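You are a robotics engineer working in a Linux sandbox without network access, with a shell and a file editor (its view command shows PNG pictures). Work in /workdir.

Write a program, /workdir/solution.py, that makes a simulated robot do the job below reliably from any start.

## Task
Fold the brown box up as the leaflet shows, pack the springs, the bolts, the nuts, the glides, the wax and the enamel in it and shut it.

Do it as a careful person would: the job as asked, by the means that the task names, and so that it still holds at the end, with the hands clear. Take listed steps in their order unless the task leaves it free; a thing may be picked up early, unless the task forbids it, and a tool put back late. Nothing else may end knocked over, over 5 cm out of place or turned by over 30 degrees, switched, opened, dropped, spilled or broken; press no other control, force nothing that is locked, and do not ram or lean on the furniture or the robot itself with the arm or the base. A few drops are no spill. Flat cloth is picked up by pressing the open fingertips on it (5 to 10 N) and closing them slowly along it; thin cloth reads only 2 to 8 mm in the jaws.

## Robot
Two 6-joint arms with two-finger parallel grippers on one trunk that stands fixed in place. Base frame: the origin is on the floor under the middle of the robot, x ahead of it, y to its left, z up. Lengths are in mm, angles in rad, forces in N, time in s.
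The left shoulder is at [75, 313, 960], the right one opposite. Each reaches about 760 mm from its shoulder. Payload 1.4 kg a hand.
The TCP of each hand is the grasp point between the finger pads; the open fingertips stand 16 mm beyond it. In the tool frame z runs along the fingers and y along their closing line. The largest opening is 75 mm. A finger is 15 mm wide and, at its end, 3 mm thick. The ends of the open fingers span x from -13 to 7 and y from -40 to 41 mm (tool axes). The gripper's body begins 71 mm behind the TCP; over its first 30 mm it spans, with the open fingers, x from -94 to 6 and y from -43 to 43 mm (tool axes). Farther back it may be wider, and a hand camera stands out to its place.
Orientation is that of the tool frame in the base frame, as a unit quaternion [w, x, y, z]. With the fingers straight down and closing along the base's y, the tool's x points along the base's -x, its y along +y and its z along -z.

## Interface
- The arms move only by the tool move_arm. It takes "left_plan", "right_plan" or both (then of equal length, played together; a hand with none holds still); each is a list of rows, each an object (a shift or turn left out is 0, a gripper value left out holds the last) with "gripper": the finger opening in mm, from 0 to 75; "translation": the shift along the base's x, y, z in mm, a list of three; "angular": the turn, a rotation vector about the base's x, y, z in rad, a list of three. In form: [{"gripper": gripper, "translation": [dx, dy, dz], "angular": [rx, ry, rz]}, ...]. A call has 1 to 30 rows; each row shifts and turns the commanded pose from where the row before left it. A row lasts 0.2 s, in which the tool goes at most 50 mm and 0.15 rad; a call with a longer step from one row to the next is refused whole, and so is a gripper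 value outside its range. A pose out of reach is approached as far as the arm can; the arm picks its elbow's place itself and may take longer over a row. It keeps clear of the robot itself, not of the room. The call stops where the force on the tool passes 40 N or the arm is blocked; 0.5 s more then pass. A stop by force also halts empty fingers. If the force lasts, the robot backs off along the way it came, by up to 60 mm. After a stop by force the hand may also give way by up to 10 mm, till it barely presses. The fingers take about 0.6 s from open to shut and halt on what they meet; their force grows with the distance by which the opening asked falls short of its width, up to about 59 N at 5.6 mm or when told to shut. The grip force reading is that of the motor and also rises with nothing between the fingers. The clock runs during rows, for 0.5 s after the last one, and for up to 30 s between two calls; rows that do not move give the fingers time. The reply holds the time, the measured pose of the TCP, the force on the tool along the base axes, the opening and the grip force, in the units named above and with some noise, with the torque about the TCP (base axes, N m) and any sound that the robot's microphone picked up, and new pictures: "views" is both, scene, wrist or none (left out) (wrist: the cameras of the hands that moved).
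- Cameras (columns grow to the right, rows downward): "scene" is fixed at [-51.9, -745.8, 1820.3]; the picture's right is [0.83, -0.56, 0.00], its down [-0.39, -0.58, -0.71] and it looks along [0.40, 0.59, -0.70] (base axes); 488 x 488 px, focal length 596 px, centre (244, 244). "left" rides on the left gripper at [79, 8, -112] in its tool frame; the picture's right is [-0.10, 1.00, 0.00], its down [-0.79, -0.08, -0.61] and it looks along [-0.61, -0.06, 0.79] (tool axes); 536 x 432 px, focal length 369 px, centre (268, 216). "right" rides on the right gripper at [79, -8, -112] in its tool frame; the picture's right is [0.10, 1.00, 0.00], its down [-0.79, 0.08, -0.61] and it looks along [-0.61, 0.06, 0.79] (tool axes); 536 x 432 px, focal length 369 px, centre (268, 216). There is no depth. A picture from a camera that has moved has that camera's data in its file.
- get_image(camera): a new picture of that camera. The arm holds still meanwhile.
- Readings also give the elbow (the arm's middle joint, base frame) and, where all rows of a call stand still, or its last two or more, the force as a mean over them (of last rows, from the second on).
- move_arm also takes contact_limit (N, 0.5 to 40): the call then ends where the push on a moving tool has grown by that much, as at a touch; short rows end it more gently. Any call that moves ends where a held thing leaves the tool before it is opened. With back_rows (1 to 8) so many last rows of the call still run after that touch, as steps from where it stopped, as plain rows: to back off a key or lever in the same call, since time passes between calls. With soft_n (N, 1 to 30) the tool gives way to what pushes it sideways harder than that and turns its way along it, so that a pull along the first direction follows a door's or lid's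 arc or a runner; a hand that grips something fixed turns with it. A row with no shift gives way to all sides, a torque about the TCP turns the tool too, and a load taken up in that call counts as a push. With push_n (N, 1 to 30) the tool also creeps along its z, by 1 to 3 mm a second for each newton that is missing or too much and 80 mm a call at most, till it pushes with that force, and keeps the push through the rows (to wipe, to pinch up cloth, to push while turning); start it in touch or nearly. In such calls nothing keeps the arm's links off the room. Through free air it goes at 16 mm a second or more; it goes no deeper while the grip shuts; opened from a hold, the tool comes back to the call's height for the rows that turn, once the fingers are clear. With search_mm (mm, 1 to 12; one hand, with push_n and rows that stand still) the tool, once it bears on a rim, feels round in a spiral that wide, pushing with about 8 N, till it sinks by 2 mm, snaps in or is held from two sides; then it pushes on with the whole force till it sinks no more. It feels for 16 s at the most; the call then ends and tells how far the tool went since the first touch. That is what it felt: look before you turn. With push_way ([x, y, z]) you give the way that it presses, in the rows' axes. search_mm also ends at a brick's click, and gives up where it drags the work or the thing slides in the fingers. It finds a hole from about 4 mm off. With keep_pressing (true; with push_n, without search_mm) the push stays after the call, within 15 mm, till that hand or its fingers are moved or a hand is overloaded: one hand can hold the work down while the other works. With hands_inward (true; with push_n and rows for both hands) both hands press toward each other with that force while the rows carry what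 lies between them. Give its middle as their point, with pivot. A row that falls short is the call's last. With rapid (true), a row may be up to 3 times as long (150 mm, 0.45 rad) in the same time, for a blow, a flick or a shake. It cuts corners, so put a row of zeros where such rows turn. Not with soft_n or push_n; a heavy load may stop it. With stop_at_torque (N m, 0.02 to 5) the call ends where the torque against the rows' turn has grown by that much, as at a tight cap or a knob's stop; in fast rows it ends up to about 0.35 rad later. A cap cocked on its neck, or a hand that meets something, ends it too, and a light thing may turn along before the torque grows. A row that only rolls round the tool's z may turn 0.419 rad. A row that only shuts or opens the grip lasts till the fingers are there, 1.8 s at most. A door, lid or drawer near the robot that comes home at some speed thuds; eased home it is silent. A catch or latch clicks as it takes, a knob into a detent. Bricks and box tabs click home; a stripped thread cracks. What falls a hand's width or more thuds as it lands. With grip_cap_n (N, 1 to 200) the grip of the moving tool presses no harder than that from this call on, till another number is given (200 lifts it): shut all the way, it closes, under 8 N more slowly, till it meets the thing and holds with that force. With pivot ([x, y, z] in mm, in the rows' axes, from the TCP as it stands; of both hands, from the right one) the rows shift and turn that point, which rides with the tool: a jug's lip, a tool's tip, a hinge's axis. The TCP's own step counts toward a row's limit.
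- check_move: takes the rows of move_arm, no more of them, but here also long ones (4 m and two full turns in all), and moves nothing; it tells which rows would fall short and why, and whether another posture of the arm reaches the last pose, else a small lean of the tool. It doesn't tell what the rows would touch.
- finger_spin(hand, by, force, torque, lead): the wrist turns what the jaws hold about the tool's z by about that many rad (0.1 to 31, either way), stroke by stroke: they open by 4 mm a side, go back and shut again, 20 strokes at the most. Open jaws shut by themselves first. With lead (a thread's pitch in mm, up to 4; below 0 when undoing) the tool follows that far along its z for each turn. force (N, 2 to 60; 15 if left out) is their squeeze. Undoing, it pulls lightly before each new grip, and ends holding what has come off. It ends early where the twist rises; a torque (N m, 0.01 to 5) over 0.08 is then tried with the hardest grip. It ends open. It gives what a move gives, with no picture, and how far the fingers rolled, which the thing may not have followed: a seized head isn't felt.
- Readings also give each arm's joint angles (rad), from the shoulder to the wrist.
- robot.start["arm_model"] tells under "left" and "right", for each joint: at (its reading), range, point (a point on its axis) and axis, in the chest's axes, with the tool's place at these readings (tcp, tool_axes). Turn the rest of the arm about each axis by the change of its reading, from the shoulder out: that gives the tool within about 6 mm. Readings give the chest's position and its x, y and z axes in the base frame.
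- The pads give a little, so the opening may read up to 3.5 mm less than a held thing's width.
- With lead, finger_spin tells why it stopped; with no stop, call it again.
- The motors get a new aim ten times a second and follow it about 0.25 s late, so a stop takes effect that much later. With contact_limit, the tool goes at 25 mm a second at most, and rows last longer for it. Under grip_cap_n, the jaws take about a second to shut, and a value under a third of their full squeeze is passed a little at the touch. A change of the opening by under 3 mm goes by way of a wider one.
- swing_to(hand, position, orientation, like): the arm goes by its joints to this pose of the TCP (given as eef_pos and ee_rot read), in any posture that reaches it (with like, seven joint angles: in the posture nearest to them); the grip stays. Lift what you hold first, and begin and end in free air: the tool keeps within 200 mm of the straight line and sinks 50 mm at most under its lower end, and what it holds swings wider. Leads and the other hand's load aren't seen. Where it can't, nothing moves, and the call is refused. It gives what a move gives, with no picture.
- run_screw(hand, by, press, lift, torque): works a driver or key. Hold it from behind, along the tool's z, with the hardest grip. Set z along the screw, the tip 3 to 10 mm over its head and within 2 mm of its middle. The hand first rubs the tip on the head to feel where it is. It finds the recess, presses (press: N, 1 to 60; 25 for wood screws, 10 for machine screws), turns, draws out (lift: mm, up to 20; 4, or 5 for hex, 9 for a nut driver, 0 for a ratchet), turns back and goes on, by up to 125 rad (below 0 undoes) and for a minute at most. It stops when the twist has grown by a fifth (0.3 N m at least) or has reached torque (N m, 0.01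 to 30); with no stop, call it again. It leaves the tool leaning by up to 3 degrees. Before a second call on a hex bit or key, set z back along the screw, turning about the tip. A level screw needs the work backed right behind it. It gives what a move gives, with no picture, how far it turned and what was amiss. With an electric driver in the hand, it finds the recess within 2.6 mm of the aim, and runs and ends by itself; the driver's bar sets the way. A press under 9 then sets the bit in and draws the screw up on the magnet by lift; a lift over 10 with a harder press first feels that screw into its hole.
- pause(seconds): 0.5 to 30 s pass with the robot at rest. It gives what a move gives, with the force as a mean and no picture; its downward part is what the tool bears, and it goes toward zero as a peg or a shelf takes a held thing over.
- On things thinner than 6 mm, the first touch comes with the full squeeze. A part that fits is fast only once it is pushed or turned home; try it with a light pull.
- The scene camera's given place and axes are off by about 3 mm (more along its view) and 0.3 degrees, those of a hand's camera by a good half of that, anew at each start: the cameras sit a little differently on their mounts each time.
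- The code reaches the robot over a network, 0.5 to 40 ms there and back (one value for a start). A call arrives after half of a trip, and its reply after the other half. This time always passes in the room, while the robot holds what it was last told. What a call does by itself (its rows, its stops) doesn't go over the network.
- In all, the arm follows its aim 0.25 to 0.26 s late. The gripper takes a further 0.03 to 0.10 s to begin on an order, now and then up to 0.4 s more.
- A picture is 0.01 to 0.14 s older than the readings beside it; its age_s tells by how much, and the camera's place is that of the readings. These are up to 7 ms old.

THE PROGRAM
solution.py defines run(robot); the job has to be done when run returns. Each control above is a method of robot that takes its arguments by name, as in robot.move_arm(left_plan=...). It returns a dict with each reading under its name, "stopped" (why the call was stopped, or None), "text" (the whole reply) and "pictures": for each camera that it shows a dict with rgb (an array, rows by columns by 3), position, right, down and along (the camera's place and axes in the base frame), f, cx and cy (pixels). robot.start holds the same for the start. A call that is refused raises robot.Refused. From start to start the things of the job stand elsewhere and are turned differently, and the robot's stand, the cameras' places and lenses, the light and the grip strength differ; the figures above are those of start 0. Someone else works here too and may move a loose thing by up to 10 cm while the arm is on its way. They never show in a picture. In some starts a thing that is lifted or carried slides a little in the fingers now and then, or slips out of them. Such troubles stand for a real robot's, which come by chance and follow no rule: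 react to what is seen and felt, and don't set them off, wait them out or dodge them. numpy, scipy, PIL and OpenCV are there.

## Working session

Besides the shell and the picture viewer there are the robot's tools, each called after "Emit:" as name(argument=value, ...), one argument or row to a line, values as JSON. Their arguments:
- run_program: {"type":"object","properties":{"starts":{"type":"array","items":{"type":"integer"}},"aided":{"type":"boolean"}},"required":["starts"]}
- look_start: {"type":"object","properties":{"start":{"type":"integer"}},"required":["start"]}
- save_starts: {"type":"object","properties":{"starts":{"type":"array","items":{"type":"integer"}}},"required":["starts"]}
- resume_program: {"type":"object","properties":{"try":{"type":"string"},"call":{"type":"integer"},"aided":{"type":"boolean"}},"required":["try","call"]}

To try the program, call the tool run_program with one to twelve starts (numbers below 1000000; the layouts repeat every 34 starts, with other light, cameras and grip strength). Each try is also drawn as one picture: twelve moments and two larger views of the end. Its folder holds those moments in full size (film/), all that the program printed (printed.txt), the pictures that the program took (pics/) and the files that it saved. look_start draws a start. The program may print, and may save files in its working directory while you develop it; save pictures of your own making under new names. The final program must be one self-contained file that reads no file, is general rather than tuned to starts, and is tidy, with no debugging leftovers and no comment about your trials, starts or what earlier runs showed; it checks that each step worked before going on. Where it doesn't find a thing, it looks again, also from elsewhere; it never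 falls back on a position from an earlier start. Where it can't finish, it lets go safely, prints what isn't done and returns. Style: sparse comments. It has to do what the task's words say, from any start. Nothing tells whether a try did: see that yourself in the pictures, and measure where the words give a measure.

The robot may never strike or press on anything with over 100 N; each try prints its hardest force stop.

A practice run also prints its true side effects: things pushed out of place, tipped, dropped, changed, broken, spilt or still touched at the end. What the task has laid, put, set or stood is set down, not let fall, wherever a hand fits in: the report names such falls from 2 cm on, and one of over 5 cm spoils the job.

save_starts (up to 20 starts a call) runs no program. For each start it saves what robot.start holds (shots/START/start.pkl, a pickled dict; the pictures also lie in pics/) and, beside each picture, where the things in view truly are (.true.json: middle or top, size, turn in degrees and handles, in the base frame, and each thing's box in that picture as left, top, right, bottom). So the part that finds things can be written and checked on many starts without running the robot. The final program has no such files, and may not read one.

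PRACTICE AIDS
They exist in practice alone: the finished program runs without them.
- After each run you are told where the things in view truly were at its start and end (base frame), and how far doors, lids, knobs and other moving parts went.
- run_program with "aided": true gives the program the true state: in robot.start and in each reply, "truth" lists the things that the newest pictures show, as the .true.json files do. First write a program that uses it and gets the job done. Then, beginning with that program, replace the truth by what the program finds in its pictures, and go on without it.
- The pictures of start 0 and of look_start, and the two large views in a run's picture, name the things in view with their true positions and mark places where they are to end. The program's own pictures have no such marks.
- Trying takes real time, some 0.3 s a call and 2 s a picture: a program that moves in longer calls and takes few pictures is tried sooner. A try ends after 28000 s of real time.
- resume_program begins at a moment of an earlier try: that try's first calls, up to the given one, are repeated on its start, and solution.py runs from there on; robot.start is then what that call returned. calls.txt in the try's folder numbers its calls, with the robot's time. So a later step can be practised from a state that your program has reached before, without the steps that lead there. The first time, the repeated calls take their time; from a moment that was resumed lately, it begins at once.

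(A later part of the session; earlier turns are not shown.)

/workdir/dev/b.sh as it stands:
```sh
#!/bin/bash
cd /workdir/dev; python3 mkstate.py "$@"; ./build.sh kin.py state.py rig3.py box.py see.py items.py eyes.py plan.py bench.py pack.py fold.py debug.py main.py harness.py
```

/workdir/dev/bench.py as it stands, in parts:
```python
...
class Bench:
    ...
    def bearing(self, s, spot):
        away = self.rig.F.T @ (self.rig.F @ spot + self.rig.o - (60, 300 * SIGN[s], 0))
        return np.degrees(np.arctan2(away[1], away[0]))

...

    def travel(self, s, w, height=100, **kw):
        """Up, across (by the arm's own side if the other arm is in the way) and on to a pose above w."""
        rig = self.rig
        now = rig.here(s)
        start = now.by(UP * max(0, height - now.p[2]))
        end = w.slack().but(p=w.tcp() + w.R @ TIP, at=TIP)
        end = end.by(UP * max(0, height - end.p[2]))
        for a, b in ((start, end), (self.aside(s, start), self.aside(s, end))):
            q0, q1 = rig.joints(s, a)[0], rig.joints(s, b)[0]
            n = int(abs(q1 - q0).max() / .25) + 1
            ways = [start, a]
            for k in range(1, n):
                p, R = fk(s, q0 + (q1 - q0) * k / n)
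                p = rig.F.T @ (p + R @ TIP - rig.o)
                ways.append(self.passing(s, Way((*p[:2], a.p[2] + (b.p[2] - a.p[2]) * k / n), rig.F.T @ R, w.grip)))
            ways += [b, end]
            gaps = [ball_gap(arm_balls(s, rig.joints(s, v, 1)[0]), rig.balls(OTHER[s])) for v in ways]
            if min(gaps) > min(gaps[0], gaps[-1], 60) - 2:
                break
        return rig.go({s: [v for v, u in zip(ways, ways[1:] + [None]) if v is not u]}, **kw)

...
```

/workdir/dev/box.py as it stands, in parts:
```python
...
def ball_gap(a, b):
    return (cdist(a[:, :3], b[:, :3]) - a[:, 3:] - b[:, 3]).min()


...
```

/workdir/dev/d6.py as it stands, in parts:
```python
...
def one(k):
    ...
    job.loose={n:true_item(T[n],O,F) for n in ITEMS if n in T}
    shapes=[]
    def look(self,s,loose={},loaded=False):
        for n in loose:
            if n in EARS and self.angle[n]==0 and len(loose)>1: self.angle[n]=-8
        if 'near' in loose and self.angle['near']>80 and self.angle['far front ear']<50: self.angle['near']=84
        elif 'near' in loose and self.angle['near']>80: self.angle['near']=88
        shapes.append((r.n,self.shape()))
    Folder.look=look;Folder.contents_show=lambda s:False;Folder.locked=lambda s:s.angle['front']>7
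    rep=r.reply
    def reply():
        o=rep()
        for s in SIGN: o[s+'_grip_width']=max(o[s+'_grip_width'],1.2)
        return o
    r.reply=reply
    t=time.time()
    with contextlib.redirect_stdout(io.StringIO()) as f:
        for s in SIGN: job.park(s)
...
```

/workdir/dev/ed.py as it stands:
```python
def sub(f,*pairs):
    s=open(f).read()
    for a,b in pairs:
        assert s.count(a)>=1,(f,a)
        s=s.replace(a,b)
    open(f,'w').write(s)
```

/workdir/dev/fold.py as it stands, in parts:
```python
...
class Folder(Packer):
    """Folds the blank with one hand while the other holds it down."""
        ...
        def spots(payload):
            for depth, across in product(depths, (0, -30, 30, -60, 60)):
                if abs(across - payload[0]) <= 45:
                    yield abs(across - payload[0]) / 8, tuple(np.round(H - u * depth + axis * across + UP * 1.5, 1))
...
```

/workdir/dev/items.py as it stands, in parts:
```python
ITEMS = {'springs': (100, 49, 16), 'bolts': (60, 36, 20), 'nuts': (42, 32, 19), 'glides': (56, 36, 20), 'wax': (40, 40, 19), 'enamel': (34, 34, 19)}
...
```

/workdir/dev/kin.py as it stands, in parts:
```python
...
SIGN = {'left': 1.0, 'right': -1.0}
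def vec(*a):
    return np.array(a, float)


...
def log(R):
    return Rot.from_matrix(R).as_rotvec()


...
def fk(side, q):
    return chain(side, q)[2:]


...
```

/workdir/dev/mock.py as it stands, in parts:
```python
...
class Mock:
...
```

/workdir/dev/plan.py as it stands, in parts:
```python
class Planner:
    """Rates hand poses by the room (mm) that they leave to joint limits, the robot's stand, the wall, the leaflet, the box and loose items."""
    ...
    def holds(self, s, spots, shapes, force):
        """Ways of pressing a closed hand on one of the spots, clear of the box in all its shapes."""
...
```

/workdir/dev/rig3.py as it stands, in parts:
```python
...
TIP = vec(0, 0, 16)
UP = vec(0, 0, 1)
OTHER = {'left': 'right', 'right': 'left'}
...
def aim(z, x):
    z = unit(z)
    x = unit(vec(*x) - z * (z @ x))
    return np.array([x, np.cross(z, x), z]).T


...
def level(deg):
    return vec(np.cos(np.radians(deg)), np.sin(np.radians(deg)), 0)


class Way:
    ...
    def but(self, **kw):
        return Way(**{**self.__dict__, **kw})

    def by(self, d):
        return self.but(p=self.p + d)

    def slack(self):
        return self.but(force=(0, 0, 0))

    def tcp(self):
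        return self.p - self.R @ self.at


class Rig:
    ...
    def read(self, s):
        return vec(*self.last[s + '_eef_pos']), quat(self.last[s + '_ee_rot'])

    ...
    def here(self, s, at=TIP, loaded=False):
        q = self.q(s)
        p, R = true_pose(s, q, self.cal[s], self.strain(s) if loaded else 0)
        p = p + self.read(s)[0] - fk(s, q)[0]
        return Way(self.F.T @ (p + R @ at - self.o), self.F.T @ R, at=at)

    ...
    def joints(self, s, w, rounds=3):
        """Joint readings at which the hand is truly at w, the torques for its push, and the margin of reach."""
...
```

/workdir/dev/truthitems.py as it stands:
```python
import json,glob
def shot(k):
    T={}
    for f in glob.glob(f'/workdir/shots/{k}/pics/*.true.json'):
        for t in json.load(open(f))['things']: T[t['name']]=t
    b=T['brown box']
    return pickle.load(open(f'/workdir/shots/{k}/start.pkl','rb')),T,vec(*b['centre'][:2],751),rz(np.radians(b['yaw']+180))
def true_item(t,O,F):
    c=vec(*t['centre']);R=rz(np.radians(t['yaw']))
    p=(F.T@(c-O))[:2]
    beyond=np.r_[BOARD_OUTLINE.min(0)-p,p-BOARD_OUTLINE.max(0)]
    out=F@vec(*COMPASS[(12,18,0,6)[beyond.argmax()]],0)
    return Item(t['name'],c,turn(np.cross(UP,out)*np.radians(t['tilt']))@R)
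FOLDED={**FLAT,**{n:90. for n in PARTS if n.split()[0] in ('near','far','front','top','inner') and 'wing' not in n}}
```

```bash
cd /workdir/dev; export OMP_NUM_THREADS=1 OPENBLAS_NUM_THREADS=1
python3 - <<'E'
from ed import sub
sub('d6.py',("""        for s in SIGN: o[s+'_grip_width']=max(o[s+'_grip_width'],1.2)
""","""        for s in SIGN:
            o[s+'_grip_width']=max(o[s+'_grip_width'],1.2)
            q=job.rig.aim[s];p,R=fk(s,q)
            if s in job.rig.goal: o.update({s+'_eef_pos':p.tolist(),s+'_ee_rot':np.roll(Rot.from_matrix(R).as_quat(),1).tolist(),s+'_joint angles':np.insert(q,2,0).tolist()})
"""),("Folder.look=look;","Folder.look=look;Folder.inspect=lambda s,n:print('!! inspect',n);"))
E
./b.sh; time python3 d6.py 1 3; cat pack.py
```

```text
1 calls 353 t 1023 cpu 84 {'wall': (47, 0), 'leaf': (18, 34), 'stand': (10, 111)} []
3 calls 346 t 1049 cpu 70 {'wall': (48, 0), 'leaf': (21, 34), 'stand': (55, 34)} ['far L 3.9', 'far L 0.3', 'near wing R 5.2']
  REACH right [-44.1  55.9 100. ] [43.7 67.1 25.1 73.6 98.1 86.7] -0.02
   MOCK row out of reach right [456.1 105.7 873.4] -0.02
   MOCK out of reach right [456.1 105.7 873.4] -0.02
  REACH left [169.4  53.5 100. ] [ 8.8 74.3 22.8 54.3 69.2 97.7] -0.03
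   MOCK row out of reach left [669.4 104.9 850.2] -0.0
   MOCK row out of reach left [668.5 105.  878.9] -0.03
  REACH right [-44.1  55.9 100. ] [43.7 67.1 25.1 73.6 98.1 86.7] -0.02
   MOCK row out of reach right [454.3 107.5 873.7] -0.02
  REACH left [170.9  49.5 100. ] [ 9.2 78.7 13.8 58.8 69.3 98. ] -0.04
   MOCK row out of reach left [668.5  97.9 874.2] -0.04
   MOCK out of reach left [668.5  97.9 874.2] -0.04
   MOCK row out of reach lef


# where each item goes if the hand can get there: x, y and turn in the box
SLOTS = {'springs': (52, 20, 90), 'bolts': (-54, 47, 0), 'nuts': (1, 50, 90), 'glides': (-54, -3, 0), 'wax': (12, -55, 0), 'enamel': (-50, -58, 0)}
ROOM = vec(-84, -78, 0), vec(84, 72, 46)
FINGER_RIM = SKIN.reshape(-1, 5, 2, 3)[::2, ::4].reshape(-1, 3)
PAD = vec(-2, 0, 11)


def fingers(grip):
    rim = FINGER_RIM + (0, grip / 2, 0)
    return np.r_[rim, rim * (1, -1, 1)]


def fits_in(item):
    """Whether an item in the box's frame leaves room for the lid, its wings and its flap."""
    skin = item.skin()
    return (skin.min(0) > ROOM[0] - (8, 11, 20)).all() and (skin.max(0) < ROOM[1] + (8, 7, 5)).all()


class Tray:
    """The open box and what lies in it as a map of heights, and the places in it for a held item."""

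    def __init__(self, rig, item, packed, margin=3):
        self.rig, self.name, self.on_edge, self.known = rig, item.name, item.tilt() > 60, {}
        x, y = np.mgrid[-250:250, -250:250]
        self.height = np.where((abs(x) > 94) | (y > 83) | (y < -86) & (abs(x) > 36), 59, 3).astype(np.float32)
        self.booked = np.zeros_like(self.height)
        for other, (x, y, deg) in SLOTS.items():
            if other in packed:
                self.paint(self.height, packed[other], packed[other].skin()[:, 2].max(), margin)
                self.paint(self.booked, packed[other], .7, margin + 4)
            elif other != item.name:
                self.paint(self.booked, Item(other, vec(x, y, 0), swivel(UP, deg)), 1, 4)

    def paint(self, plane, item, value, margin):
        hull = cv2.convexHull(np.rint(item.skin()[:, 1::-1] + 250).astype(np.int32))
        mask = cv2.dilate(cv2.fillConvexPoly(np.zeros(plane.shape, np.uint8), hull, 1), cv2.getStructuringElement(cv2.MORPH_ELLIPSE, (2 * margin + 1,) * 2))
        np.maximum(plane, mask * np.float32(value), out=plane)

    def under(self, plane, spots, points):
        i, j = [np.rint(a[:, :2]).astype(int) @ (500, 1) for a in (spots + 250, points.clip(-160, 160))]
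        return plane.ravel()[i[:, None] + j]

    def place(self, s, held, width):
        """The cost and the hand's way of the best place for an item held as given in tool axes, or None."""
        key = s, width, *np.rint(np.r_[held.c / 3, abs(held.R[:, 2]) * 12, held.R[0, 2] * held.R[2, 2] * 12, abs(held.R[1, 0]) * (not is_round(held.name))])
            self.known[key] = self.search(s, held, width)

    def search(self, s, held, width):
        best = (45, None)
        for pitch in sorted(range(-42, 43, 7), key=lambda deg: held.out_of(0, DOWN @ ry(np.radians(deg))).tilt()):
            R = DOWN @ ry(np.radians(pitch))
            item = held.out_of(0, R)
            tilt, fall = item.tilt(), item.c[2] - item.toppled().c[2]
            price = abs(pitch) / 25 + (tilt / 5 + fall / 4 if tilt < 48 and fall < 14 else 22 if tilt > 80 and self.on_edge else 99)
            for yaw in range(0, 360, 15) if price < best[0] else ():
                best = min(best, self.at_turn(s, held, width, swivel(UP, yaw) @ R, price), key=lambda b: b[0])
        return best if best[1] else None

    def at_turn(self, s, held, width, R, price):
        rig, item = self.rig, held.out_of(0, R)
        foot = vec(*item.c[:2], item.skin()[:, 2].min())
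        flat = item.toppled().skin() - foot
        body, hand = np.r_[item.skin()[::2] - foot, flat], np.r_[fingers(width + 12), PALM] @ R.T - foot
        low, high = (ROOM[0] - body.min(0))[:2], (ROOM[1] - body.max(0))[:2]
        corners = grid(*[np.linspace(a, b, 3) for a, b in zip(low, high)], (3,))
        margin = vec(*[min(ik(s, rig.F @ (p - foot + UP * h) + rig.o, rig.F @ R)[1] + h / 2e3 for h in (0, 110)) for p in corners]).reshape(3, 3)
        if margin.max() < .1:
            return 99, None
        spots = grid(*[np.linspace(a, b, 25) for a, b in zip(low, high)], (0,))
        blend = np.maximum(0, 1 - abs(np.linspace(0, 2, 25)[:, None] - np.arange(3)))
        margin = (blend @ margin @ blend.T).ravel()
        below = self.under(self.height, spots, body)
        spots[:, 2] = below.max(1)
        borne = (below > spots[:, 2:] - 2).mean(1)
        lift = np.maximum((self.under(self.height, spots, hand) - hand[:, 2]).max(1) - spots[:, 2], 0)
        cost = price + np.linalg.norm(spots[:, :2] - SLOTS[self.name][:2], axis=1) / 20 + lift + np.maximum(.25 - margin, 0) * 30
        cost += np.where(spots[:, 2] > 4, 20 * (1.35 - borne), 10 * self.under(self.booked, spots, body).mean(1))
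        cost += 99 * ((margin < .1) | (lift > 6) | (borne < .75) | (spots[:, 2] + flat[:, 2].max() > ROOM[1][2]))
        k = cost.argmin()
        return cost[k], Way(spots[k] + UP * lift[k] - foot, R, at=(0, 0, 0))


def in_hand(item, w, axis):
    """An item in tool axes, once the jaws have centred it and squared its given axis with them."""
    held = item.into(w.tcp(), w.R)
    a = w.R.T @ axis
    square = turn(np.cross(a, (0, 1, 0)) * np.sign(a[1]))
    return Item(item.name, held.c * (1, 0, 1), square @ held.R)


def grasps(item, height_under):
    """Ways of putting the open fingers round an item: cost, way, the item's axis between them and its width."""
    k = abs(item.R[2]).argmax()
    if is_round(item.name):
        axes = [(item.R @ level(deg), item.half[0]) for deg in range(0, 360, 20)] + [(item.R[:, 2] * m, item.half[2]) for m in (1, -1)]
    else:
        axes = [(item.R[:, j] * m, item.half[j]) for j in range(3) for m in (1, -1)]
    for axis, half in axes:
        if half > 31 or abs(axis[2]) > .65:
            continue
        lean = np.degrees(np.arcsin(abs(axis[2])))
        for follow in (1, .5) if lean > 8 else (0,):
            y = unit(axis * (1, 1, follow))
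            upright = aim(y * y[2] - UP, np.cross(UP, y))
            for pitch in (0, -14, 14, -26, 26, -34, 34, -41, 41):
                for spare in (13, 8):
                    w = Way(item.c, upright @ ry(np.radians(pitch)), min(75, 2 * (half + spare)), at=PAD)
                    P = np.r_[fingers(w.grip), fingers(2 * half)] @ w.R.T + w.tcp()
                    lift = max(0, (height_under(P) + 3 - P[:, 2]).max() / -upright[2, 2])
                    if lift < (item.half[2] - 1 if k == 2 else 6):
                        cost = lift * .8 + abs(pitch) / 12 + lean * (1.2 - follow) / 4 + (13 - w.grip / 2 + half) * .7
                        yield cost, w.by(-upright[:, 2] * lift), axis, 2 * half


def backed(w, mm):
    return w.by(-w.R[:, 2] * mm)


class Packer(Bench):
    carrier = None

    def height_under(self, P):
        return ground(P @ self.rig.F.T + self.rig.o, self.board) - self.rig.o[2]

    def raised(self, w, mm):
        """The way moved up, square to its closing line. From under the stand's edge a hand comes out along its fingers."""
        if (self.rig.F @ w.p + self.rig.o)[0] < 215 and w.R[0, 2] < 0:
            return backed(w, -mm / w.R[2, 2])
        return w.by(unit(UP - w.R[:, 1] * w.R[2, 1]) * mm)

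    def standing(self):
        return {name: frame for name, frame in self.shape().items() if name.split()[0] in ('near', 'far', 'front', 'top', 'inner') and 'wing' not in name}

    def choose(self, name, tray, keep=None):
        """The best grasp from which the item can also be put in the box: hand, way, axis and width. keep is a grasp to stay near."""
        rig, item = self.rig, self.loose[name].into(self.rig.o, self.rig.F)
        planner, walls, best = self.planner(name), self.standing(), (60, None)
        options = [(cost + (np.linalg.norm(log(w.R @ keep[1].R.T)) * 8 + 9 * (s != keep[0]) if keep else 0), s, w, axis, width)
                   for cost, w, axis, width in grasps(item, self.height_under) for s in SIGN if ik(s, rig.F @ w.tcp() + rig.o, rig.F @ w.R)[1] > 0]
        for cost, s, w, axis, width in sorted(options, key=lambda o: o[0]):
            if cost + 1 > best[0] or best[1] and len(tray.known) > 6:
                break
            room = planner.rate(s, [(w, walls), (backed(w, 40).but(grip=75), walls), (backed(w, 90).but(grip=75), walls)], clear_of_tip=64)[0]
            room = min(room, panel_gap(fingers(w.grip) @ w.R.T + w.tcp(), walls) - 3)
            cost += max(0, 12 - room) * .7
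            if room > 0 and cost + 1 < best[0]:
                place = tray.place(s, in_hand(item, w, axis), width)
                if place and cost + place[0] < best[0]:
                    best = cost + place[0], (s, w, axis, width)
                    note = f'cost {cost:.1f}+{place[0]:.1f} room {room:.0f}'  #D
        if best[1]: print('  choose', name, best[1][0], note, 'z', best[1][1].R[:, 2] * 57, 'x', best[1][1].R[:, 0], best[1][1].grip, best[1][3])  #D
        return best[1]

    def screens(self):
        """The upper halves of the walls, which may hide items."""
        walls = [np.c_[PARTS[name][3], np.zeros(len(PARTS[name][3]))] @ Q.T + t for name, (Q, t) in self.standing().items()]
        return [np.maximum(P, (-1e3, -1e3, 27)) @ self.rig.F.T + self.rig.o for P in walls if P[:, 2].max() > 27]

    def spot(self, name, view):
        """Notes where a view shows an item, if it does."""
        item = find_item(name, [view], self.board, self.loose[name])
        report_item(self, name, item, 'spot')  #D
        self.loose[name] = item or self.loose[name]
        return item

    def glance(self, name, s):
        self.rig.snap([s], 'wrist')
        return self.spot(name, Shot(self.rig, s).view(self.rig.cal[s], screens=self.screens()))

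    def peer(self, name, place, roll=0, tilt=0):
        """Looks for an item at a place with the nearer hand."""
        rig = self.rig
        s = 'left' if (rig.F @ place + rig.o)[1] > 0 else 'right'
        shot = self.look_at(s, place, roll, tilt, (-35, 0, 128))
        return shot and self.spot(name, shot.view(rig.cal[s], screens=self.screens()))

    def locate(self, name):
        """Looks for an item where it was, then over the whole bench."""
        rig, known = self.rig, self.loose[name]
        if known and any(self.peer(name, known.into(rig.o, rig.F).c, roll, tilt) for roll, tilt in ((30, 0), (-40, 10))):
            return
        for s in SIGN:
            self.park(s)
        rig.snap(SIGN, 'scene')
        if self.spot(name, self.scene_view(self.screens())):
            self.peer(name, self.loose[name].into(rig.o, rig.F).c)
            return
        places = grid((-170, 0, 170), (440, 260, 80, -100, -280, -460, -620), (0,))
        start = known.into(rig.o, rig.F).c if known else vec(0, 0, 0)
        if not any(self.peer(name, place) for place in sorted(places, key=lambda p: np.linalg.norm(p - start))):
            raise Trouble(f'the {name} cannot be found')

    def lower(self, s, w, height):
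        """Comes down on w in short steps; gives the height at which something bore the hand, or 0."""
        rig = self.rig
        free = rig.push(s)[2]
        for h in np.arange(0, height - 2, 6)[::-1]:
            ok = rig.go({s: self.raised(w, h)}, step=6, rest=2)
            above = rig.here(s, w.at, True).p[2] - w.p[2]
            rig.show(f'lower {h} free {free:.1f}', s)  #D
            if not ok or free - rig.push(s)[2] > 7 and above > h + 1:
                return max(above, 0)
        return 0

    def nudge(self, name):
        """Drags an item that cannot be gripped where it lies toward the middle of an arm's reach."""
        rig, item = self.rig, self.loose[name].into(self.rig.o, self.rig.F)
        s = 'left' if self.loose[name].c[1] > 0 else 'right'
        planner, walls, bearing = self.planner(name), self.standing(), self.bearing(s, item.c)
        hand = fingers(0)

        def options():
            for course in range(0, 360, 30):
                d = level(bearing + course)
                swept = (item.skin()[::3] + np.arange(0, 101, 20)[:, None, None] * d).reshape(-1, 3)
                x, y, _ = rig.F @ (item.c + d * 90) + rig.o - (60, 300 * SIGN[s], 0)
                cost = abs(np.hypot(x, y) - 380) / 10 + max(0, 220 - x) / 5 + max(0, y + 300 * SIGN[s] + 170 - rig.wall) / 3
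                cost += 20 * ((self.height_under(swept) - swept[:, 2]).max() > 8 and item.tilt() < 5)
                cost += 20 * (min([other.gaps(swept).min() for other in planner.items] + [panel_gap(swept, walls)]) < 4)
                for tilt in (0, 20, -20, 30, -30, 38, 44):
                    for roll in (0, -50, 50, -95, 95):
                        R = swivel(np.cross(level(bearing), UP), tilt) @ aim(-UP, level(bearing + 180 + roll))

                        def way(mm, R=R, d=d):
                            P = (hand - TIP) @ R.T + (*(item.c + d * mm)[:2], 0)
                            return Way((*(item.c + d * mm)[:2], (np.maximum(self.height_under(P), self.height_under(P + d * 10)) + 3 - P[:, 2]).max()), R, 0)
                        first = next(mm for mm in range(-20, -140, -5) if item.gaps(hand @ R.T + way(mm).tcp()).min() > 7 or mm < -130)
                        if first > -90:
                            yield cost + abs(tilt) / 6, s, [(way(mm).by(UP * h), walls) for mm in (first, first + 100) for h in (0, 100)], (way, first)
        found = planner.best(options())
        if not found or found[0][1] < 0:
            raise Trouble(f'the {name} cannot be reached')
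        way, first = found[0][-1]
        print('  nudge', name, found[0][:3], way(first).p, way(first + 100).p, way(0).R[:, 2] * 57, way(0).R[:, 0])  #D
        self.park(OTHER[s])
        self.travel(s, way(first), grip_cap_n=10)
        rig.reach(s, way(first).by(UP * 30), tol=2, step=20)
        if self.lower(s, way(first), 30) < 5:
            for mm in range(first + 25, first + 101, 25):
                rig.go({s: [way(k) for k in (mm - 17, mm - 8, mm)]}, step=5, rest=1)
                rig.show('drag', s)  #D
                if np.linalg.norm(rig.here(s).p - way(mm).p) > 16:
                    break
        now = rig.here(s)
        rig.go({s: [now.by(unit(way(first).p - way(0).p) * 8), now.by(unit(way(first).p - way(0).p) * 8 + UP * 40)]}, step=10)
        self.loose[name] = Item(name, item.c + (now.p - way(first).p) * (.8, .8, 0), item.R).out_of(rig.o, rig.F)

    def pick(self, name, tray):
        """Grips an item and lifts it; gives the hand, the item in its axes and the width, or None."""
        rig, choice = self.rig, self.choose(name, tray)
        if not choice:
            return self.nudge(name)
        for back in (90, 40):
            for _ in range(3):
                s, w, axis, width = choice
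                look = backed(w, back).but(grip=75)
                if np.linalg.norm(log(rig.here(s).R @ w.R.T)) > .3 or np.linalg.norm(rig.here(s, w.at).p - look.p) > 70:
                    self.park(OTHER[s])
                    self.travel(s, backed(w, 90).but(grip=75), grip_cap_n=25)
                rig.go({s: look}, step=20, rest=3)
                if not self.glance(name, s) and back == 90 and not self.peer(name, w.p):
                    return
                choice = self.choose(name, tray, choice)
                if not choice:
                    return
                if choice[0] == s and np.linalg.norm(choice[1].p - w.p) < 12 and np.linalg.norm(log(choice[1].R @ w.R.T)) < .3:
                    break
        s, w, axis, width = choice
        rig.reach(s, self.raised(w, 24), tol=1.5, step=15, grip_cap_n=25)
        above = self.lower(s, w, 24)
        if above < 5:
            shut = self.raised(w, above + (above > 0)).but(grip=0)
            held = in_hand(self.loose[name].into(rig.o, rig.F), rig.here(s), axis)
            rig.go({s: shut}, rest=7)
            print('  grip', name, rig.last[s + '_grip_width'], width)  #D
            if -6 < rig.last[s + '_grip_width'] - width < 5:
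                self.carrier = s
                if rig.go({s: [self.raised(shut, 30), backed(self.raised(shut, 30), 45)]}, step=10) and rig.last[s + '_grip_width'] > width - 6:
                    return s, held, width
                return self.set_down()
        self.let_go(s, w.grip)

    def let_go(self, s, grip):
        rig = self.rig
        now = rig.here(s, loaded=True)
        rig.go({s: now}, step=4)
        rig.go({s: now.but(grip=min(grip, 75))}, rest=4)
        clear = self.raised(now, 30)
        clear = clear.by(UP * max(0, 70 - clear.p[2]))
        rig.go({s: [self.raised(now, 10), self.raised(now, 30), clear, backed(clear, 15).but(grip=75)]}, step=12, rest=3)
        self.carrier = None

    def set_down(self):
        """Lowers what a hand still carries onto whatever is under it."""
        rig, s = self.rig, self.carrier
        now = rig.here(s)
        if rig.last[s + '_grip_width'] > 8:
            self.lower(s, self.raised(now, -now.p[2] - 8), now.p[2] + 8)
        self.let_go(s, rig.last[s + '_grip_width'] + 12)

    def put(self, name, s, held, width, tray):
        """Sets the held item down in the box. Where it lands on another's edge, it tries again with more room."""
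        rig, placed = self.rig, tray.place(s, held, width)
        for margin in (7, 11, None):
            if not placed:
                break
            w = placed[1]
            hang = max(((TIP - held.skin()) @ R[2]).max() for R in (rig.here(s).R, w.R))
            if not self.travel(s, w, height=75 + hang, rest=2):
                break
            self.look(s)
            if not rig.reach(s, self.raised(w, 26), tol=1.5, step=15) or rig.last[s + '_grip_width'] < width - 6:
                break
            placed = self.lower(s, w, 26) > 9 and margin and Tray(rig, self.loose[name], self.packed, margin).place(s, held, width)
            if not placed:
                self.carrier = None
        now = rig.here(s, loaded=True)
        self.loose[name] = held.out_of(now.tcp(), now.R).toppled().out_of(rig.o, rig.F)
        report_item(self, name, self.loose[name], 'put')  #D
        if self.carrier:
            self.set_down()
        else:
            self.let_go(s, width + 12)

    def pack(self, name):
        rig, seen = self.rig, False
        for _ in range(8):
            if not seen:
                self.locate(name)
            item = self.loose[name].into(rig.o, rig.F)
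            if fits_in(item):
                self.packed[name] = item
                del self.loose[name]
                return
            tray = Tray(rig, item, self.packed)
            got = self.pick(name, tray)
            if got:
                self.put(name, *got, tray)
            seen = got and self.glance(name, got[0])
        raise Trouble(f'the {name} did not go into the box')
real	1m24.417s
user	2m33.124s
sys	0m0.200s
```

```bash
cd /workdir/dev; export OMP_NUM_THREADS=1 OPENBLAS_NUM_THREADS=1
python3 - <<'E'
from ed import sub
sub('bench.py',("""    def travel(self, s, w, height=100, **kw):
        \"\"\"Up, across (by the arm's own side if the other arm is in the way) and on to a pose above w.\"\"\"
        rig = self.rig
        now = rig.here(s)
        start = now.by(UP * max(0, height - now.p[2]))
        end = w.slack().but(p=w.tcp() + w.R @ TIP, at=TIP)
        end = end.by(UP * max(0, height - end.p[2]))
""","""    def above(self, s, w, height):
        \"\"\"The pose raised to a height, and drawn in a little if the arm would be stretched out there.\"\"\"
        ways = [w.by(UP * max(0, height - w.p[2]) - level(self.bearing(s, w.p)) * mm) for mm in (0, 5, 10, 15, 20)]
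        return next((v for v in ways if self.rig.joints(s, v, 1)[2] > .02), ways[0])

    def travel(self, s, w, height=100, **kw):
        \"\"\"Up, across (by the arm's own side if the other arm is in the way) and on to a pose above w.\"\"\"
        rig = self.rig
        start, end = self.above(s, rig.here(s), height), self.above(s, w.slack().but(p=w.tcp() + w.R @ TIP, at=TIP), height)
"""))
E
./b.sh; timeout 570 python3 d6.py 0 2 3 4 5 6 7 8 9 10 11 12
```

```text
(no output)
```

```bash
cd /workdir/dev; ls -la /tmp/d6_*; for k in 0 2 3 4 5 6 7 8 9 10 11 12; do echo "-- $k"; grep -E '!!|REACH|MOCK|: no|: the|: a ' /tmp/d6_$k.txt | cut -c1-200 | head -8; grep ' room ' /tmp/d6_$k.txt | sed -E 's/  plan (.*) room ([-0-9.]+).*/\1 \2/' | awk '$NF<6' | tr '\n' ';'; echo; done
```

```text
-rw-r--r-- 1 agent agent 18057 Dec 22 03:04 /tmp/d6_0.txt
-rw-r--r-- 1 agent agent 18279 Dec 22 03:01 /tmp/d6_1.txt
-rw-r--r-- 1 agent agent 18277 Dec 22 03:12 /tmp/d6_10.txt
-rw-r--r-- 1 agent agent 17597 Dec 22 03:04 /tmp/d6_2.txt
-rw-r--r-- 1 agent agent 18077 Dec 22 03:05 /tmp/d6_3.txt
-rw-r--r-- 1 agent agent 18277 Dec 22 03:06 /tmp/d6_4.txt
-rw-r--r-- 1 agent agent 17496 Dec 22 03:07 /tmp/d6_5.txt
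-rw-r--r-- 1 agent agent 17694 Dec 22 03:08 /tmp/d6_6.txt
-rw-r--r-- 1 agent agent 15954 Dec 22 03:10 /tmp/d6_7.txt
-rw-r--r-- 1 agent agent 18320 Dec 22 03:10 /tmp/d6_8.txt
-rw-r--r-- 1 agent agent 16956 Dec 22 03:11 /tmp/d6_9.txt
-- 0
  REACH right [ 121.2 -137.2   48.2] [21.8 79.8 23.8 46.7 78.5 84.7] -0.03
   MOCK row out of reach right [623.9   9.1 824. ] -0.01
   MOCK row out of reach right [628.6  11.3 806.5] -0.03
   MOCK row out of reach right [628.6  11.3 806.5] -0.03
   MOCK row out of reach right [628.6  11.3 806.5] -0.03
   MOCK row out of reach right [628.6  11.3 806.5] -0.03
   MOCK out of reach right [628.6  11.3 806.5] -0.03
  REACH left [ -0.   70.  180.5] [10.4 58.2 23.4 97.3 90.  10.4] -0.16

-- 2

-- 3
  REACH left [-35.   70.  180.5] [ 22.   63.2  13.8 101.9  90.   21. ] -0.24
   MOCK row out of reach left [466.6 116.6 926. ] -0.02
   MOCK row out of reach left [465.7 117.  934.3] -0.07
   MOCK row out of reach left [464.8 117.3 942.6] -0.13
   MOCK row out of reach left [463.9 117.7 950.9] -0.25
   MOCK out of reach left [463.9 117.7 950.9] -0.25
  REACH left [-37.5  71.  179.1] [ 22.   63.2  13.8 101.9  90.   21. ] -0.24
   MOCK row out of reach left [463.9 117.7 950.9] -0.25
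far left 3.9;far left 0.3;near wing right 5.2;
-- 4

-- 5

-- 6

-- 7
near: no room for the hands
!! inspect near
near: no room for the hands
!! inspect near
near: no room for the hands
!! inspect near
near: no room for the hands
!! inspect near

-- 8
near left 5.6;
-- 9
  REACH left [166.7  60.   41.2] [ 8.7 78.9 26.5 45.7 69.5 98.4] -0.02
   MOCK row out of reach left [675.3 106.9 791.1] -0.0
   MOCK row out of reach left [675.6 106.8 795.5] -0.0
   MOCK row out of reach left [676.  106.8 799.9] -0.0
   MOCK row out of reach left [676.4 106.8 804.2] -0.01
   MOCK row out of reach left [676.7 106.8 808.6] -0.01
   MOCK row out of reach left [677.1 106.7 812.9] -0.01
   MOCK row out of reach left [677.5 106.7 817.3] -0.02
far left 0.4;near wing right 5.5;near wing right 5.6;
-- 10

-- 11

-- 12
grep: /tmp/d6_11.txt: No such file or directory
grep: /tmp/d6_11.txt: No such file or directory
grep: /tmp/d6_12.txt: No such file or directory
grep: /tmp/d6_12.txt: No such file or directory
```

```bash
cd /workdir/dev; export OMP_NUM_THREADS=1 OPENBLAS_NUM_THREADS=1; grep -vE '^[0-9]+ ' /tmp/d6_7.txt | cut -c1-220 | head -30; echo; grep -B3 -A1 REACH /tmp/d6_0.txt | cut -c1-200;  grep -B3 -A1 REACH /tmp/d6_9.txt | cut -c1-200; python3 - <<'E'
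exec(open('mock.py').read());exec(open('truthitems.py').read())
for k in range(20):
    S,T,O,F=shot(k);print(k,O[:2],round(np.degrees(log(F)[2]),1))
E
```

```text
== sides 2
  plan far left room 15.0 place -60 z [  5.8 -11.9 -55.4] x [-0.  -1.   0.2] hold [-48.4  60.    3. ] [ 14.4  -3.1 -55.1] [ 0.2 -1.   0.1]
  plan near left room 10.0 place 0 z [-17.6   0.  -54.2] x [0. 1. 0.] hold [ 48.4 -30.    3. ] [-15.3  38.8 -38.9] [-0.2 -0.7 -0.7]
  plan far left room 15.0 place -60 z [  0.  -23.2 -52.1] x [ 0.   0.9 -0.4] hold [-48.4  60.    3. ] [ 14.4  -3.1 -55.1] [ 0.2 -1.   0.1]
near: no room for the hands
!! inspect near
near: no room for the hands
!! inspect near
near: no room for the hands
!! inspect near
near: no room for the hands
!! inspect near
!! the near does not stay up
== ears 60
  plan far front ear left room 14.5 z [ 10.4 -10.4 -55.1] x [ 0.5  0.9 -0.1] contact 43.31239468814893 17.86467967510221 hold [-40. -40.   3.] [  2.8  26.6 -50.3] [ 0.8 -0.6 -0.3]
near back ear: no room for the hands
!! inspect near back ear
near back ear: no room for the hands
!! inspect near back ear
near back ear: no room for the hands
!! inspect near back ear
!! the near back ear does not stay in
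== front 74
  plan front left room 15.0 place 0 z [  0.    6.  -56.7] x [-1.  0.  0.] hold [  0.  -43.7   3. ] [ 10.5  10.3 -55.1] [-0.7  0.7  0. ]
  plan roll left room 15.0 z [  0.   -9.9 -56.1] x [-1.  0.  0.] [  0.  202.9  28.5] hold [-30. -45.   3.] [ 10.   10.8 -55.1] [-0.7  0.7 -0. ]
== x 133
== wings 133
  plan far wing right room 13.8 place -30 z [  6.    0.  -56.7] x [0. 1. 0.] hold [ -28. -225.    3.] [ 24.1 -11.7 -50.3] [ 0.3  1.  -0.1]
  plan near wing right room 6.6 place 0 z [ -6.    0.  -56.7] x [0. 1. 0.] hold [   3. -255.    3.] [ -3.4 -41.6 -38.9] [-1.   0.2 -0.1]
  plan flap right room 13.9 place 0 z [  0.   -6.  -56.7] x [-1.  0.  0.] hold [   0.  -207.5    3. ] [ 14.4 -22.5 -50.3] [ 0.8  0.5 -0. ]

108 pre l at [-126.7  137.8   43.9] err [-0. -0. -0.] [-0.  0.  0.] push [ 0. -0. -0.]
110 over l at [-70.4  53.9  17. ] err [-0.  0. -0.] [0. 0. 0.] push [-1.1 -0.9 -0.1]
  plan far back ear right room 7.3 z [ 20.2  20.2 -49.4] x [-0.5  0.8  0.1] contact 31.386692614814578 14.615204016583306 hold [ 0. 40.  3.] [  1.2 -14.7 -55.1] [-1.   0.3 -0.1]
  REACH right [ 121.2 -137.2   48.2] [21.8 79.8 23.8 46.7 78.5 84.7] -0.03
   MOCK row out of reach right [623.9   9.1 824. ] -0.01
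--
333 shut r at [ -5.9 -36.2  57.2] err [-0. -0.  0.] [ 0. -0. -0.] push [-0.   0.1 -6.7]
334 press l at [-0.  70.  55.5] err [-0.  0.  0.] [-0. -0.  0.] push [-0.  0. -4.]
== w 339
  REACH left [ -0.   70.  180.5] [10.4 58.2 23.4 97.3 90.  10.4] -0.16
   MOCK row out of reach left [489.7 211.6 936.8] -0.03
   MOCK row out of reach left [489.3 211.7 944.5] -0.09
   MOCK row out of reach left [488.9 211.7 952.3] -0.17
   MOCK out of reach left [488.9 211.7 952.3] -0.17
  REACH left [ -0.   70.  180.5] [10.4 58.2 23.4 97.3 90.  10.4] -0.16
   MOCK row out of reach left [488.9 211.7 952.3] -0.17
10 11 l at [153.5  60.   12.8] err [-0.  0.  0.] [ 0. -0.  0.] push [-8.  0.  0.]
11 21 l at [150.5  60.   22.2] err [-0.  0.  0.] [ 0. -0.  0.] push [-8.  0.  0.]
12 32 l at [145.8  60.   30.9] err [-0. -0.  0.] [-0. -0.  0.] push [-8.  0. -0.]
  REACH left [166.7  60.   41.2] [ 8.7 78.9 26.5 45.7 69.5 98.4] -0.02
   MOCK row out of reach left [675.3 106.9 791.1] -0.0
--
268 169.5 l at [-35.  109.6  61.9] err [-0.  0. -0.] [0. 0. 0.] push [-0.  0.  0.]
269 shut r at [-29.  -36.6  57.1] err [-0. -0.  0.] [ 0. -0. -0.] push [-0.   0.1 -6.7]
270 press l at [-35.   70.   55.5] err [-0.  0.  0.] [-0. -0.  0.] push [-0.  0. -4.]
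  REACH left [-35.   70.  145.5] [21.7 60.1 28.1 90.7 90.  21.7] -0.05
   MOCK row out of reach left [475.3 114.6 910.4] -0.0
--
   MOCK out of reach left [475.  114.7 917.7] -0.06
   MOCK out of reach left [475.  114.7 917.7] -0.06
== w 275
  REACH left [-35.   70.  145.5] [21.7 60.1 28.1 90.7 90.  21.7] -0.05
   MOCK row out of reach left [475.  114.7 917.7] -0.06
--
   MOCK row out of reach left [475.  114.7 917.7] -0.06
   MOCK row out of reach left [475.  114.7 917.7] -0.06
   MOCK out of reach left [475.  114.7 917.7] -0.06
  REACH left [-35.   70.  180.5] [ 21.7  63.6  13.8 101.6  90.   21.7] -0.24
   MOCK row out of reach left [472.8 115.6 925.3] -0.09
--
   MOCK row out of reach left [468.3 117.4 940.4] -0.16
   MOCK row out of reach left [466.1 118.3 947.9] -0.24
   MOCK out of reach left [466.1 118.3 947.9] -0.24
  REACH left [-43.1  73.2 176.1] [ 21.7  63.6  13.8 101.6  90.   21.7] -0.24
   MOCK row out of reach left [466.1 118.3 948. ] -0.24
0 [489. 143.] 0.0
1 [410.  52.] 0.0
2 [460. 152.] 0.0
3 [501.  48.] -1.0
4 [410.  52.] 0.0
5 [448. 120.] -1.0
6 [448. 172.] 1.0
7 [360.  38.] 0.0
8 [410.  14.] -0.0
9 [510.  47.] 0.0
10 [410.  52.] 0.0
11 [360. 102.] 0.0
12 [503.  51.] 0.0
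13 [460. 102.] 0.0
14 [449. 136.] -0.0
15 [460. 102.] 0.0
16 [410.  52.] 0.0
17 [360. 152.] 0.0
18 [497. 150.] 2.0
19 [461.  96.] -0.0
```

```bash
cd /workdir/dev; export OMP_NUM_THREADS=1 OPENBLAS_NUM_THREADS=1; cat > d7.py <<'E'
exec(open('mock.py').read());exec(open('truthitems.py').read())
k=int(sys.argv[1]);name=sys.argv[2]
S,T,O,F=shot(k);r=Mock(S);job=Folder(r);job.board=job.rig.o,job.rig.F=O,F;job.rig.wall=O[1]+525
job.loose={n:true_item(T[n],O,F) for n in ITEMS if n in T}
job.angle.update(eval(sys.argv[3]))
pair=Planner.pair
class Done(Exception): pass
def p2(self,options,spots,shapes,force,**kw):
    options=list(options)
    B=self.best(options,**kw)
    print(len(options),len(B))
    for score,room,cost,s,cloud,payload in B[:12]:
        w=payload[1](90) if isinstance(payload,tuple) else payload(90)
        best=(-99,)
        for price,spot in spots(payload):
            H=self.holds(OTHER[s],[vec(*spot)],shapes,force)
            for space,lean,hw,points in H:
                apart=(ball_gap(cloud,points)-12)/1.5
                best=max(best,(round(min(space,apart),1),round(space,1),round(apart,1),spot,len(H)))
        print(s,round(room,1),round(cost,1),w.p,w.R[:,2]*57,w.R[:,0],best)
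    raise Done
Planner.pair=p2
try: eval(sys.argv[4])
except Done: pass
E
python3 d7.py 7 near "dict(far=88,near=15)" "job.fold_over('near',ACROSS,153)"
```

```text
400 94
left 15 8.0 [-103.1    0.    54.6] [-23.2   0.  -52.1] [0. 1. 0.] (np.float64(-19.2), np.float64(2.9), np.float64(-19.2), (np.float64(48.4), np.float64(0.0), np.float64(3.0)), 71)
left 15 8.8 [-103.1  -30.    54.6] [-23.2   0.  -52.1] [0. 1. 0.] (np.float64(-20.1), np.float64(6.3), np.float64(-20.1), (np.float64(48.4), np.float64(-30.0), np.float64(3.0)), 76)
left 15 8.8 [-103.1   30.    54.6] [-23.2   0.  -52.1] [0. 1. 0.] (np.float64(-23.0), np.float64(2.9), np.float64(-23.0), (np.float64(48.4), np.float64(0.0), np.float64(3.0)), 71)
right 15 8.8 [-103.1  -30.    54.6] [-23.2   0.  -52.1] [ 0. -1.  0.] (np.float64(-20.7), np.float64(6.1), np.float64(-20.7), (np.float64(48.4), np.float64(-30.0), np.float64(3.0)), 74)
left 15 9.5 [-103.1  -60.    54.6] [-23.2   0.  -52.1] [0. 1. 0.] (np.float64(-21.3), np.float64(4.7), np.float64(-21.3), (np.float64(48.4), np.float64(-60.0), np.float64(3.0)), 74)
left 15 9.5 [-103.1   60.    54.6] [-23.2   0.  -52.1] [0. 1. 0.] (np.float64(-24.3), np.float64(1.0), np.float64(-24.3), (np.float64(23.4), np.float64(30.0), np.float64(3.0)), 75)
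right 15 9.5 [-103.1  -60.    54.6] [-23.2   0.  -52.1] [ 0. -1.  0.] (np.float64(-19.6), np.float64(1.5), np.float64(-19.6), (np.float64(48.4), np.float64(-60.0), np.float64(3.0)), 74)
left 15 10.0 [-103.1    0.    54.6] [-22.7 -11.9 -50.9] [-0.1  1.  -0.2] (np.float64(-13.6), np.float64(6.3), np.float64(-13.6), (np.float64(48.4), np.float64(-30.0), np.float64(3.0)), 76)
right 15 10.0 [-103.1    0.    54.6] [-22.7  11.9 -50.9] [-0.1 -1.  -0.2] (np.float64(-15.4), np.float64(1.3), np.float64(-15.4), (np.float64(23.4), np.float64(30.0), np.float64(3.0)), 81)
right 12.8 8.0 [-103.1    0.    54.6] [-23.2   0.  -52.1] [ 0. -1.  0.] (np.float64(-21.8), np.float64(0.1), np.float64(-21.8), (np.float64(23.4), np.float64(0.0), np.float64(3.0)), 77)
left 15 10.8 [-103.1  -30.    54.6] [-22.7 -11.9 -50.9] [-0.1  1.  -0.2] (np.float64(-12.8), np.float64(4.7), np.float64(-12.8), (np.float64(48.4), np.float64(-60.0), np.float64(3.0)), 74)
left 15 10.8 [-103.1   30.    54.6] [-22.7 -11.9 -50.9] [-0.1  1.  -0.2] (np.float64(-9.2), np.float64(0.1), np.float64(-9.2), (np.float64(23.4), np.float64(0.0), np.float64(3.0)), 78)
```

```bash
cd /workdir; ls -d runs/* | tr '\n' ' '; echo; for d in runs/0[2-5]*; do f=$d/printed.txt; [ -f $d/out.txt ] && f=$d/out.txt; grep -H 'plan near' $f 2>/dev/null | grep -v wing | grep -v ear | cut -c1-220; done | head -60
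```

```text
runs/002_start11 runs/003_start11 runs/004_start1 runs/004_start11 runs/005_start11 runs/006_start1 runs/007_start1 runs/008_start1 runs/009_start1 runs/010_start1 runs/011_start1 runs/012_start1 runs/013_start1 runs/014_start1 runs/015_start1 runs/016_start1 runs/017_start1 runs/018_start1 runs/019_start1 runs/020_start1 runs/021_start1 runs/022_start1 runs/023_start1 runs/024_start1 runs/025_start1 runs/026_start1 runs/027_start1 runs/028_start1 runs/029_start1 runs/030_start1 runs/031_start1 runs/032_start1 runs/033_start1 runs/034_start1 runs/035_start1 runs/036_start1 runs/037_start1 runs/038_start1 runs/039_start1 runs/040_start1 runs/041_start1 runs/042_start1 runs/043_start1 runs/044_start1 runs/045_start1 runs/046_start1 runs/047_start1 runs/048_start1 runs/049_start1 runs/050_start1 runs/051_start1 runs/052_start0 runs/052_start12 runs/052_start13 runs/052_start14 runs/052_start16 runs/052_start17 runs/052_start18 runs/052_start2 runs/052_start3 runs/052_start5 runs/052_start7 runs/052_start9 runs/053_start0 runs/053_start12 runs/053_start13 runs/053_start14 runs/053_start16 runs/053_start17 runs/053_start18 runs/053_start2 runs/053_start3 runs/053_start5 runs/053_start7 runs/053_start9 
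```

```bash
cd /workdir/dev; export OMP_NUM_THREADS=1 OPENBLAS_NUM_THREADS=1; sed -i 's/B\[:12\]/B[:24]/; s/best=max(best,(round(min(space,apart),1),round(space,1),round(apart,1),spot,len(H)))/best=max(best,(float(round(min(space,apart),1)),float(round(space,1)),float(round(apart,1)),str(vec(*spot)),str(hw.R[:,2]*57),len(H)))/' d7.py; (python3 d7.py 7 near "dict(far=15,near=15)" "job.fold_over('near',ACROSS,153)" > /tmp/a.txt &  python3 d7.py 7 near "dict(far=88,near=15)" "job.fold_over('near',ACROSS,153)" > /tmp/b.txt; wait); cat /tmp/a.txt; tail -12 /tmp/b.txt; grep plan /tmp/d6_7.txt | tail -7 | cut -c1-200
```

```text
400 94
left 15 8.0 [-103.1    0.    54.6] [-23.2   0.  -52.1] [0. 1. 0.] (-2.6, 7.8, -2.6, '[ 48.4 -30.    3. ]', '[-15.3  38.8 -38.9]', 89)
left 15 8.8 [-103.1  -30.    54.6] [-23.2   0.  -52.1] [0. 1. 0.] (-3.4, 7.8, -3.4, '[ 48.4 -60.    3. ]', '[-13.3  39.5 -38.9]', 88)
left 15 8.8 [-103.1   30.    54.6] [-23.2   0.  -52.1] [0. 1. 0.] (-2.0, 7.8, -2.0, '[48.4  0.   3. ]', '[-17.   38.  -38.9]', 87)
right 15 8.8 [-103.1  -30.    54.6] [-23.2   0.  -52.1] [ 0. -1.  0.] (-3.9, 7.8, -3.9, '[48.4  0.   3. ]', '[-12.1 -39.9 -38.9]', 88)
left 15 9.5 [-103.1  -60.    54.6] [-23.2   0.  -52.1] [0. 1. 0.] (-7.2, 7.8, -7.2, '[ 48.4 -60.    3. ]', '[-13.3  39.5 -38.9]', 88)
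left 15 9.5 [-103.1   60.    54.6] [-23.2   0.  -52.1] [0. 1. 0.] (-1.5, 7.8, -1.5, '[48.4 30.   3. ]', '[-18.6  37.3 -38.9]', 82)
right 15 9.5 [-103.1  -60.    54.6] [-23.2   0.  -52.1] [ 0. -1.  0.] (-3.0, 7.8, -3.0, '[ 48.4 -30.    3. ]', '[-14.2 -39.2 -38.9]', 88)
left 15 10.0 [-103.1    0.    54.6] [-22.7 -11.9 -50.9] [-0.1  1.  -0.2] (4.6, 7.8, 4.6, '[ 48.4 -30.    3. ]', '[-15.3  38.8 -38.9]', 89)
right 15 10.0 [-103.1    0.    54.6] [-22.7  11.9 -50.9] [-0.1 -1.  -0.2] (3.5, 7.8, 3.5, '[48.4 30.   3. ]', '[ -9.8 -40.5 -38.9]', 88)
right 12.8 8.0 [-103.1    0.    54.6] [-23.2   0.  -52.1] [ 0. -1.  0.] (-5.0, 7.8, -5.0, '[48.4 30.   3. ]', '[ -9.8 -40.5 -38.9]', 88)
left 15 10.8 [-103.1  -30.    54.6] [-22.7 -11.9 -50.9] [-0.1  1.  -0.2] (4.2, 7.8, 4.2, '[ 48.4 -60.    3. ]', '[-13.3  39.5 -38.9]', 88)
left 15 10.8 [-103.1   30.    54.6] [-22.7 -11.9 -50.9] [-0.1  1.  -0.2] (5.2, 7.8, 5.2, '[48.4  0.   3. ]', '[-17.   38.  -38.9]', 87)
right 15 10.8 [-103.1  -30.    54.6] [-22.7  11.9 -50.9] [-0.1 -1.  -0.2] (4.0, 7.8, 4.0, '[48.4  0.   3. ]', '[-12.1 -39.9 -38.9]', 88)
right 15 10.8 [-103.1   30.    54.6] [-22.7  11.9 -50.9] [-0.1 -1.  -0.2] (3.1, 7.8, 3.1, '[48.4 60.   3. ]', '[ -7.3 -41.  -38.9]', 85)
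left 15.0 10.8 [-103.1   30.    54.6] [-22.7  11.9 -50.9] [0.1 1.  0.2] (-5.1, 7.8, -5.1, '[48.4  0.   3. ]', '[-17.   38.  -38.9]', 87)
left 13.9 10.0 [-103.1    0.    54.6] [-22.7  11.9 -50.9] [0.1 1.  0.2] (-5.7, 7.8, -5.7, '[ 48.4 -30.    3. ]', '[-15.3  38.8 -38.9]', 89)
left 15 11.5 [-103.1  -60.    54.6] [-22.7 -11.9 -50.9] [-0.1  1.  -0.2] (-7.8, 7.8, -7.8, '[ 48.4 -60.    3. ]', '[-13.3  39.5 -38.9]', 88)
left 15 11.5 [-103.1   60.    54.6] [-22.7  11.9 -50.9] [0.1 1.  0.2] (-4.6, 7.8, -4.6, '[48.4 30.   3. ]', '[-18.6  37.3 -38.9]', 82)
left 15 11.5 [-103.1   60.    54.6] [-22.7 -11.9 -50.9] [-0.1  1.  -0.2] (5.8, 7.8, 5.8, '[48.4 30.   3. ]', '[-18.6  37.3 -38.9]', 82)
right 15 11.5 [-103.1  -60.    54.6] [-22.7  11.9 -50.9] [-0.1 -1.  -0.2] (4.4, 7.8, 4.4, '[ 48.4 -30.    3. ]', '[-14.2 -39.2 -38.9]', 88)
left 8.6 5.3 [-103.1    0.    54.6] [-15.7   0.  -54.8] [0. 1. 0.] (7.8, 7.8, 8.3, '[ 48.4 -30.    3. ]', '[-15.3  38.8 -38.9]', 89)
left 15 12.0 [-103.1    0.    54.6] [-21.2 -23.2 -47.6] [-0.2  0.9 -0.4] (7.8, 7.8, 14.6, '[ 48.4 -30.    3. ]', '[-15.3  38.8 -38.9]', 89)
right 15 12.0 [-103.1    0.    54.6] [-21.2  23.2 -47.6] [-0.2 -0.9 -0.4] (7.8, 7.8, 13.5, '[48.4 30.   3. ]', '[ -9.8 -40.5 -38.9]', 88)
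right 8.2 5.3 [-103.1    0.    54.6] [-15.7   0.  -54.8] [ 0. -1.  0.] (7.4, 7.8, 7.4, '[48.4 30.   3. ]', '[ -9.8 -40.5 -38.9]', 88)
right 15 10.8 [-103.1  -30.    54.6] [-22.7  11.9 -50.9] [-0.1 -1.  -0.2] (-12.4, 3.0, -12.4, '[48.4  0.   3. ]', '[-12.1 -39.9 -38.9]', 71)
right 15 10.8 [-103.1   30.    54.6] [-22.7  11.9 -50.9] [-0.1 -1.  -0.2] (-8.0, 0.2, -8.0, '[23.4 60.   3. ]', '[ -8.7 -40.8 -38.9]', 81)
left 15.0 10.8 [-103.1   30.    54.6] [-22.7  11.9 -50.9] [0.1 1.  0.2] (-17.5, 2.9, -17.5, '[48.4  0.   3. ]', '[-17.   38.  -38.9]', 71)
left 13.9 10.0 [-103.1    0.    54.6] [-22.7  11.9 -50.9] [0.1 1.  0.2] (-18.5, 6.3, -18.5, '[ 48.4 -30.    3. ]', '[-15.3  38.8 -38.9]', 76)
left 15 11.5 [-103.1  -60.    54.6] [-22.7 -11.9 -50.9] [-0.1  1.  -0.2] (-23.6, 4.7, -23.6, '[ 48.4 -60.    3. ]', '[-13.3  39.5 -38.9]', 74)
left 15 11.5 [-103.1   60.    54.6] [-22.7  11.9 -50.9] [0.1 1.  0.2] (-26.7, 1.9, -26.7, '[48.4 30.   3. ]', '[-15.7  31.4 -44.9]', 66)
left 15 11.5 [-103.1   60.    54.6] [-22.7 -11.9 -50.9] [-0.1  1.  -0.2] (-7.6, 1.0, -7.6, '[23.4 30.   3. ]', '[-16.8  30.8 -44.9]', 75)
right 15 11.5 [-103.1  -60.    54.6] [-22.7  11.9 -50.9] [-0.1 -1.  -0.2] (-13.2, 6.1, -13.2, '[ 48.4 -30.    3. ]', '[-14.2 -39.2 -38.9]', 74)
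left 8.6 5.3 [-103.1    0.    54.6] [-15.7   0.  -54.8] [0. 1. 0.] (-8.5, 6.3, -8.5, '[ 48.4 -30.    3. ]', '[-15.3  38.8 -38.9]', 76)
left 15 12.0 [-103.1    0.    54.6] [-21.2 -23.2 -47.6] [-0.2  0.9 -0.4] (-6.2, 2.2, -6.2, '[ -1.6 -30.    3. ]', '[  6.6  41.2 -38.9]', 82)
right 15 12.0 [-103.1    0.    54.6] [-21.2  23.2 -47.6] [-0.2 -0.9 -0.4] (-2.4, 1.3, -2.4, '[23.4 30.   3. ]', '[ 13.8 -39.3 -38.9]', 81)
right 8.2 5.3 [-103.1    0.    54.6] [-15.7   0.  -54.8] [ 0. -1.  0.] (-10.4, 0.1, -10.4, '[23.4  0.   3. ]', '[-11.4 -33.2 -44.9]', 77)
  plan near wing right room 6.6 place 0 z [ -6.    0.  -56.7] x [0. 1. 0.] hold [   3. -255.    3.] [ -3.4 -41.6 -38.9] [-1.   0.2 -0.1]
  plan flap right room 13.9 place 0 z [  0.   -6.  -56.7] x [-1.  0.  0.] hold [   0.  -207.5    3. ] [ 14.4 -22.5 -50.3] [ 0.8  0.5 -0. ]
  plan far wing right room 14.0 place 0 z [  0.   0. -57.] x [0. 1. 0.] hold [ -28. -255.    3.] [ 12.5 -23.7 -50.3] [ 0.3  0.9 -0.3]
  plan near wing right room 10.9 place 0 z [ -7.9   0.  -56.4] x [0. 1. 0.] hold [  28. -225.    3.] [ -0.6 -35.1 -44.9] [-0.6  0.7 -0.5]
  plan flap right room 15.0 place 0 z [  0.   0. -57.] x [-1.  0.  0.] hold [   0.  -207.5    3. ] [  7.9 -12.4 -55.1] [-0.8 -0.5 -0. ]
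  plan beside 15.0
  plan beside 15.0
```

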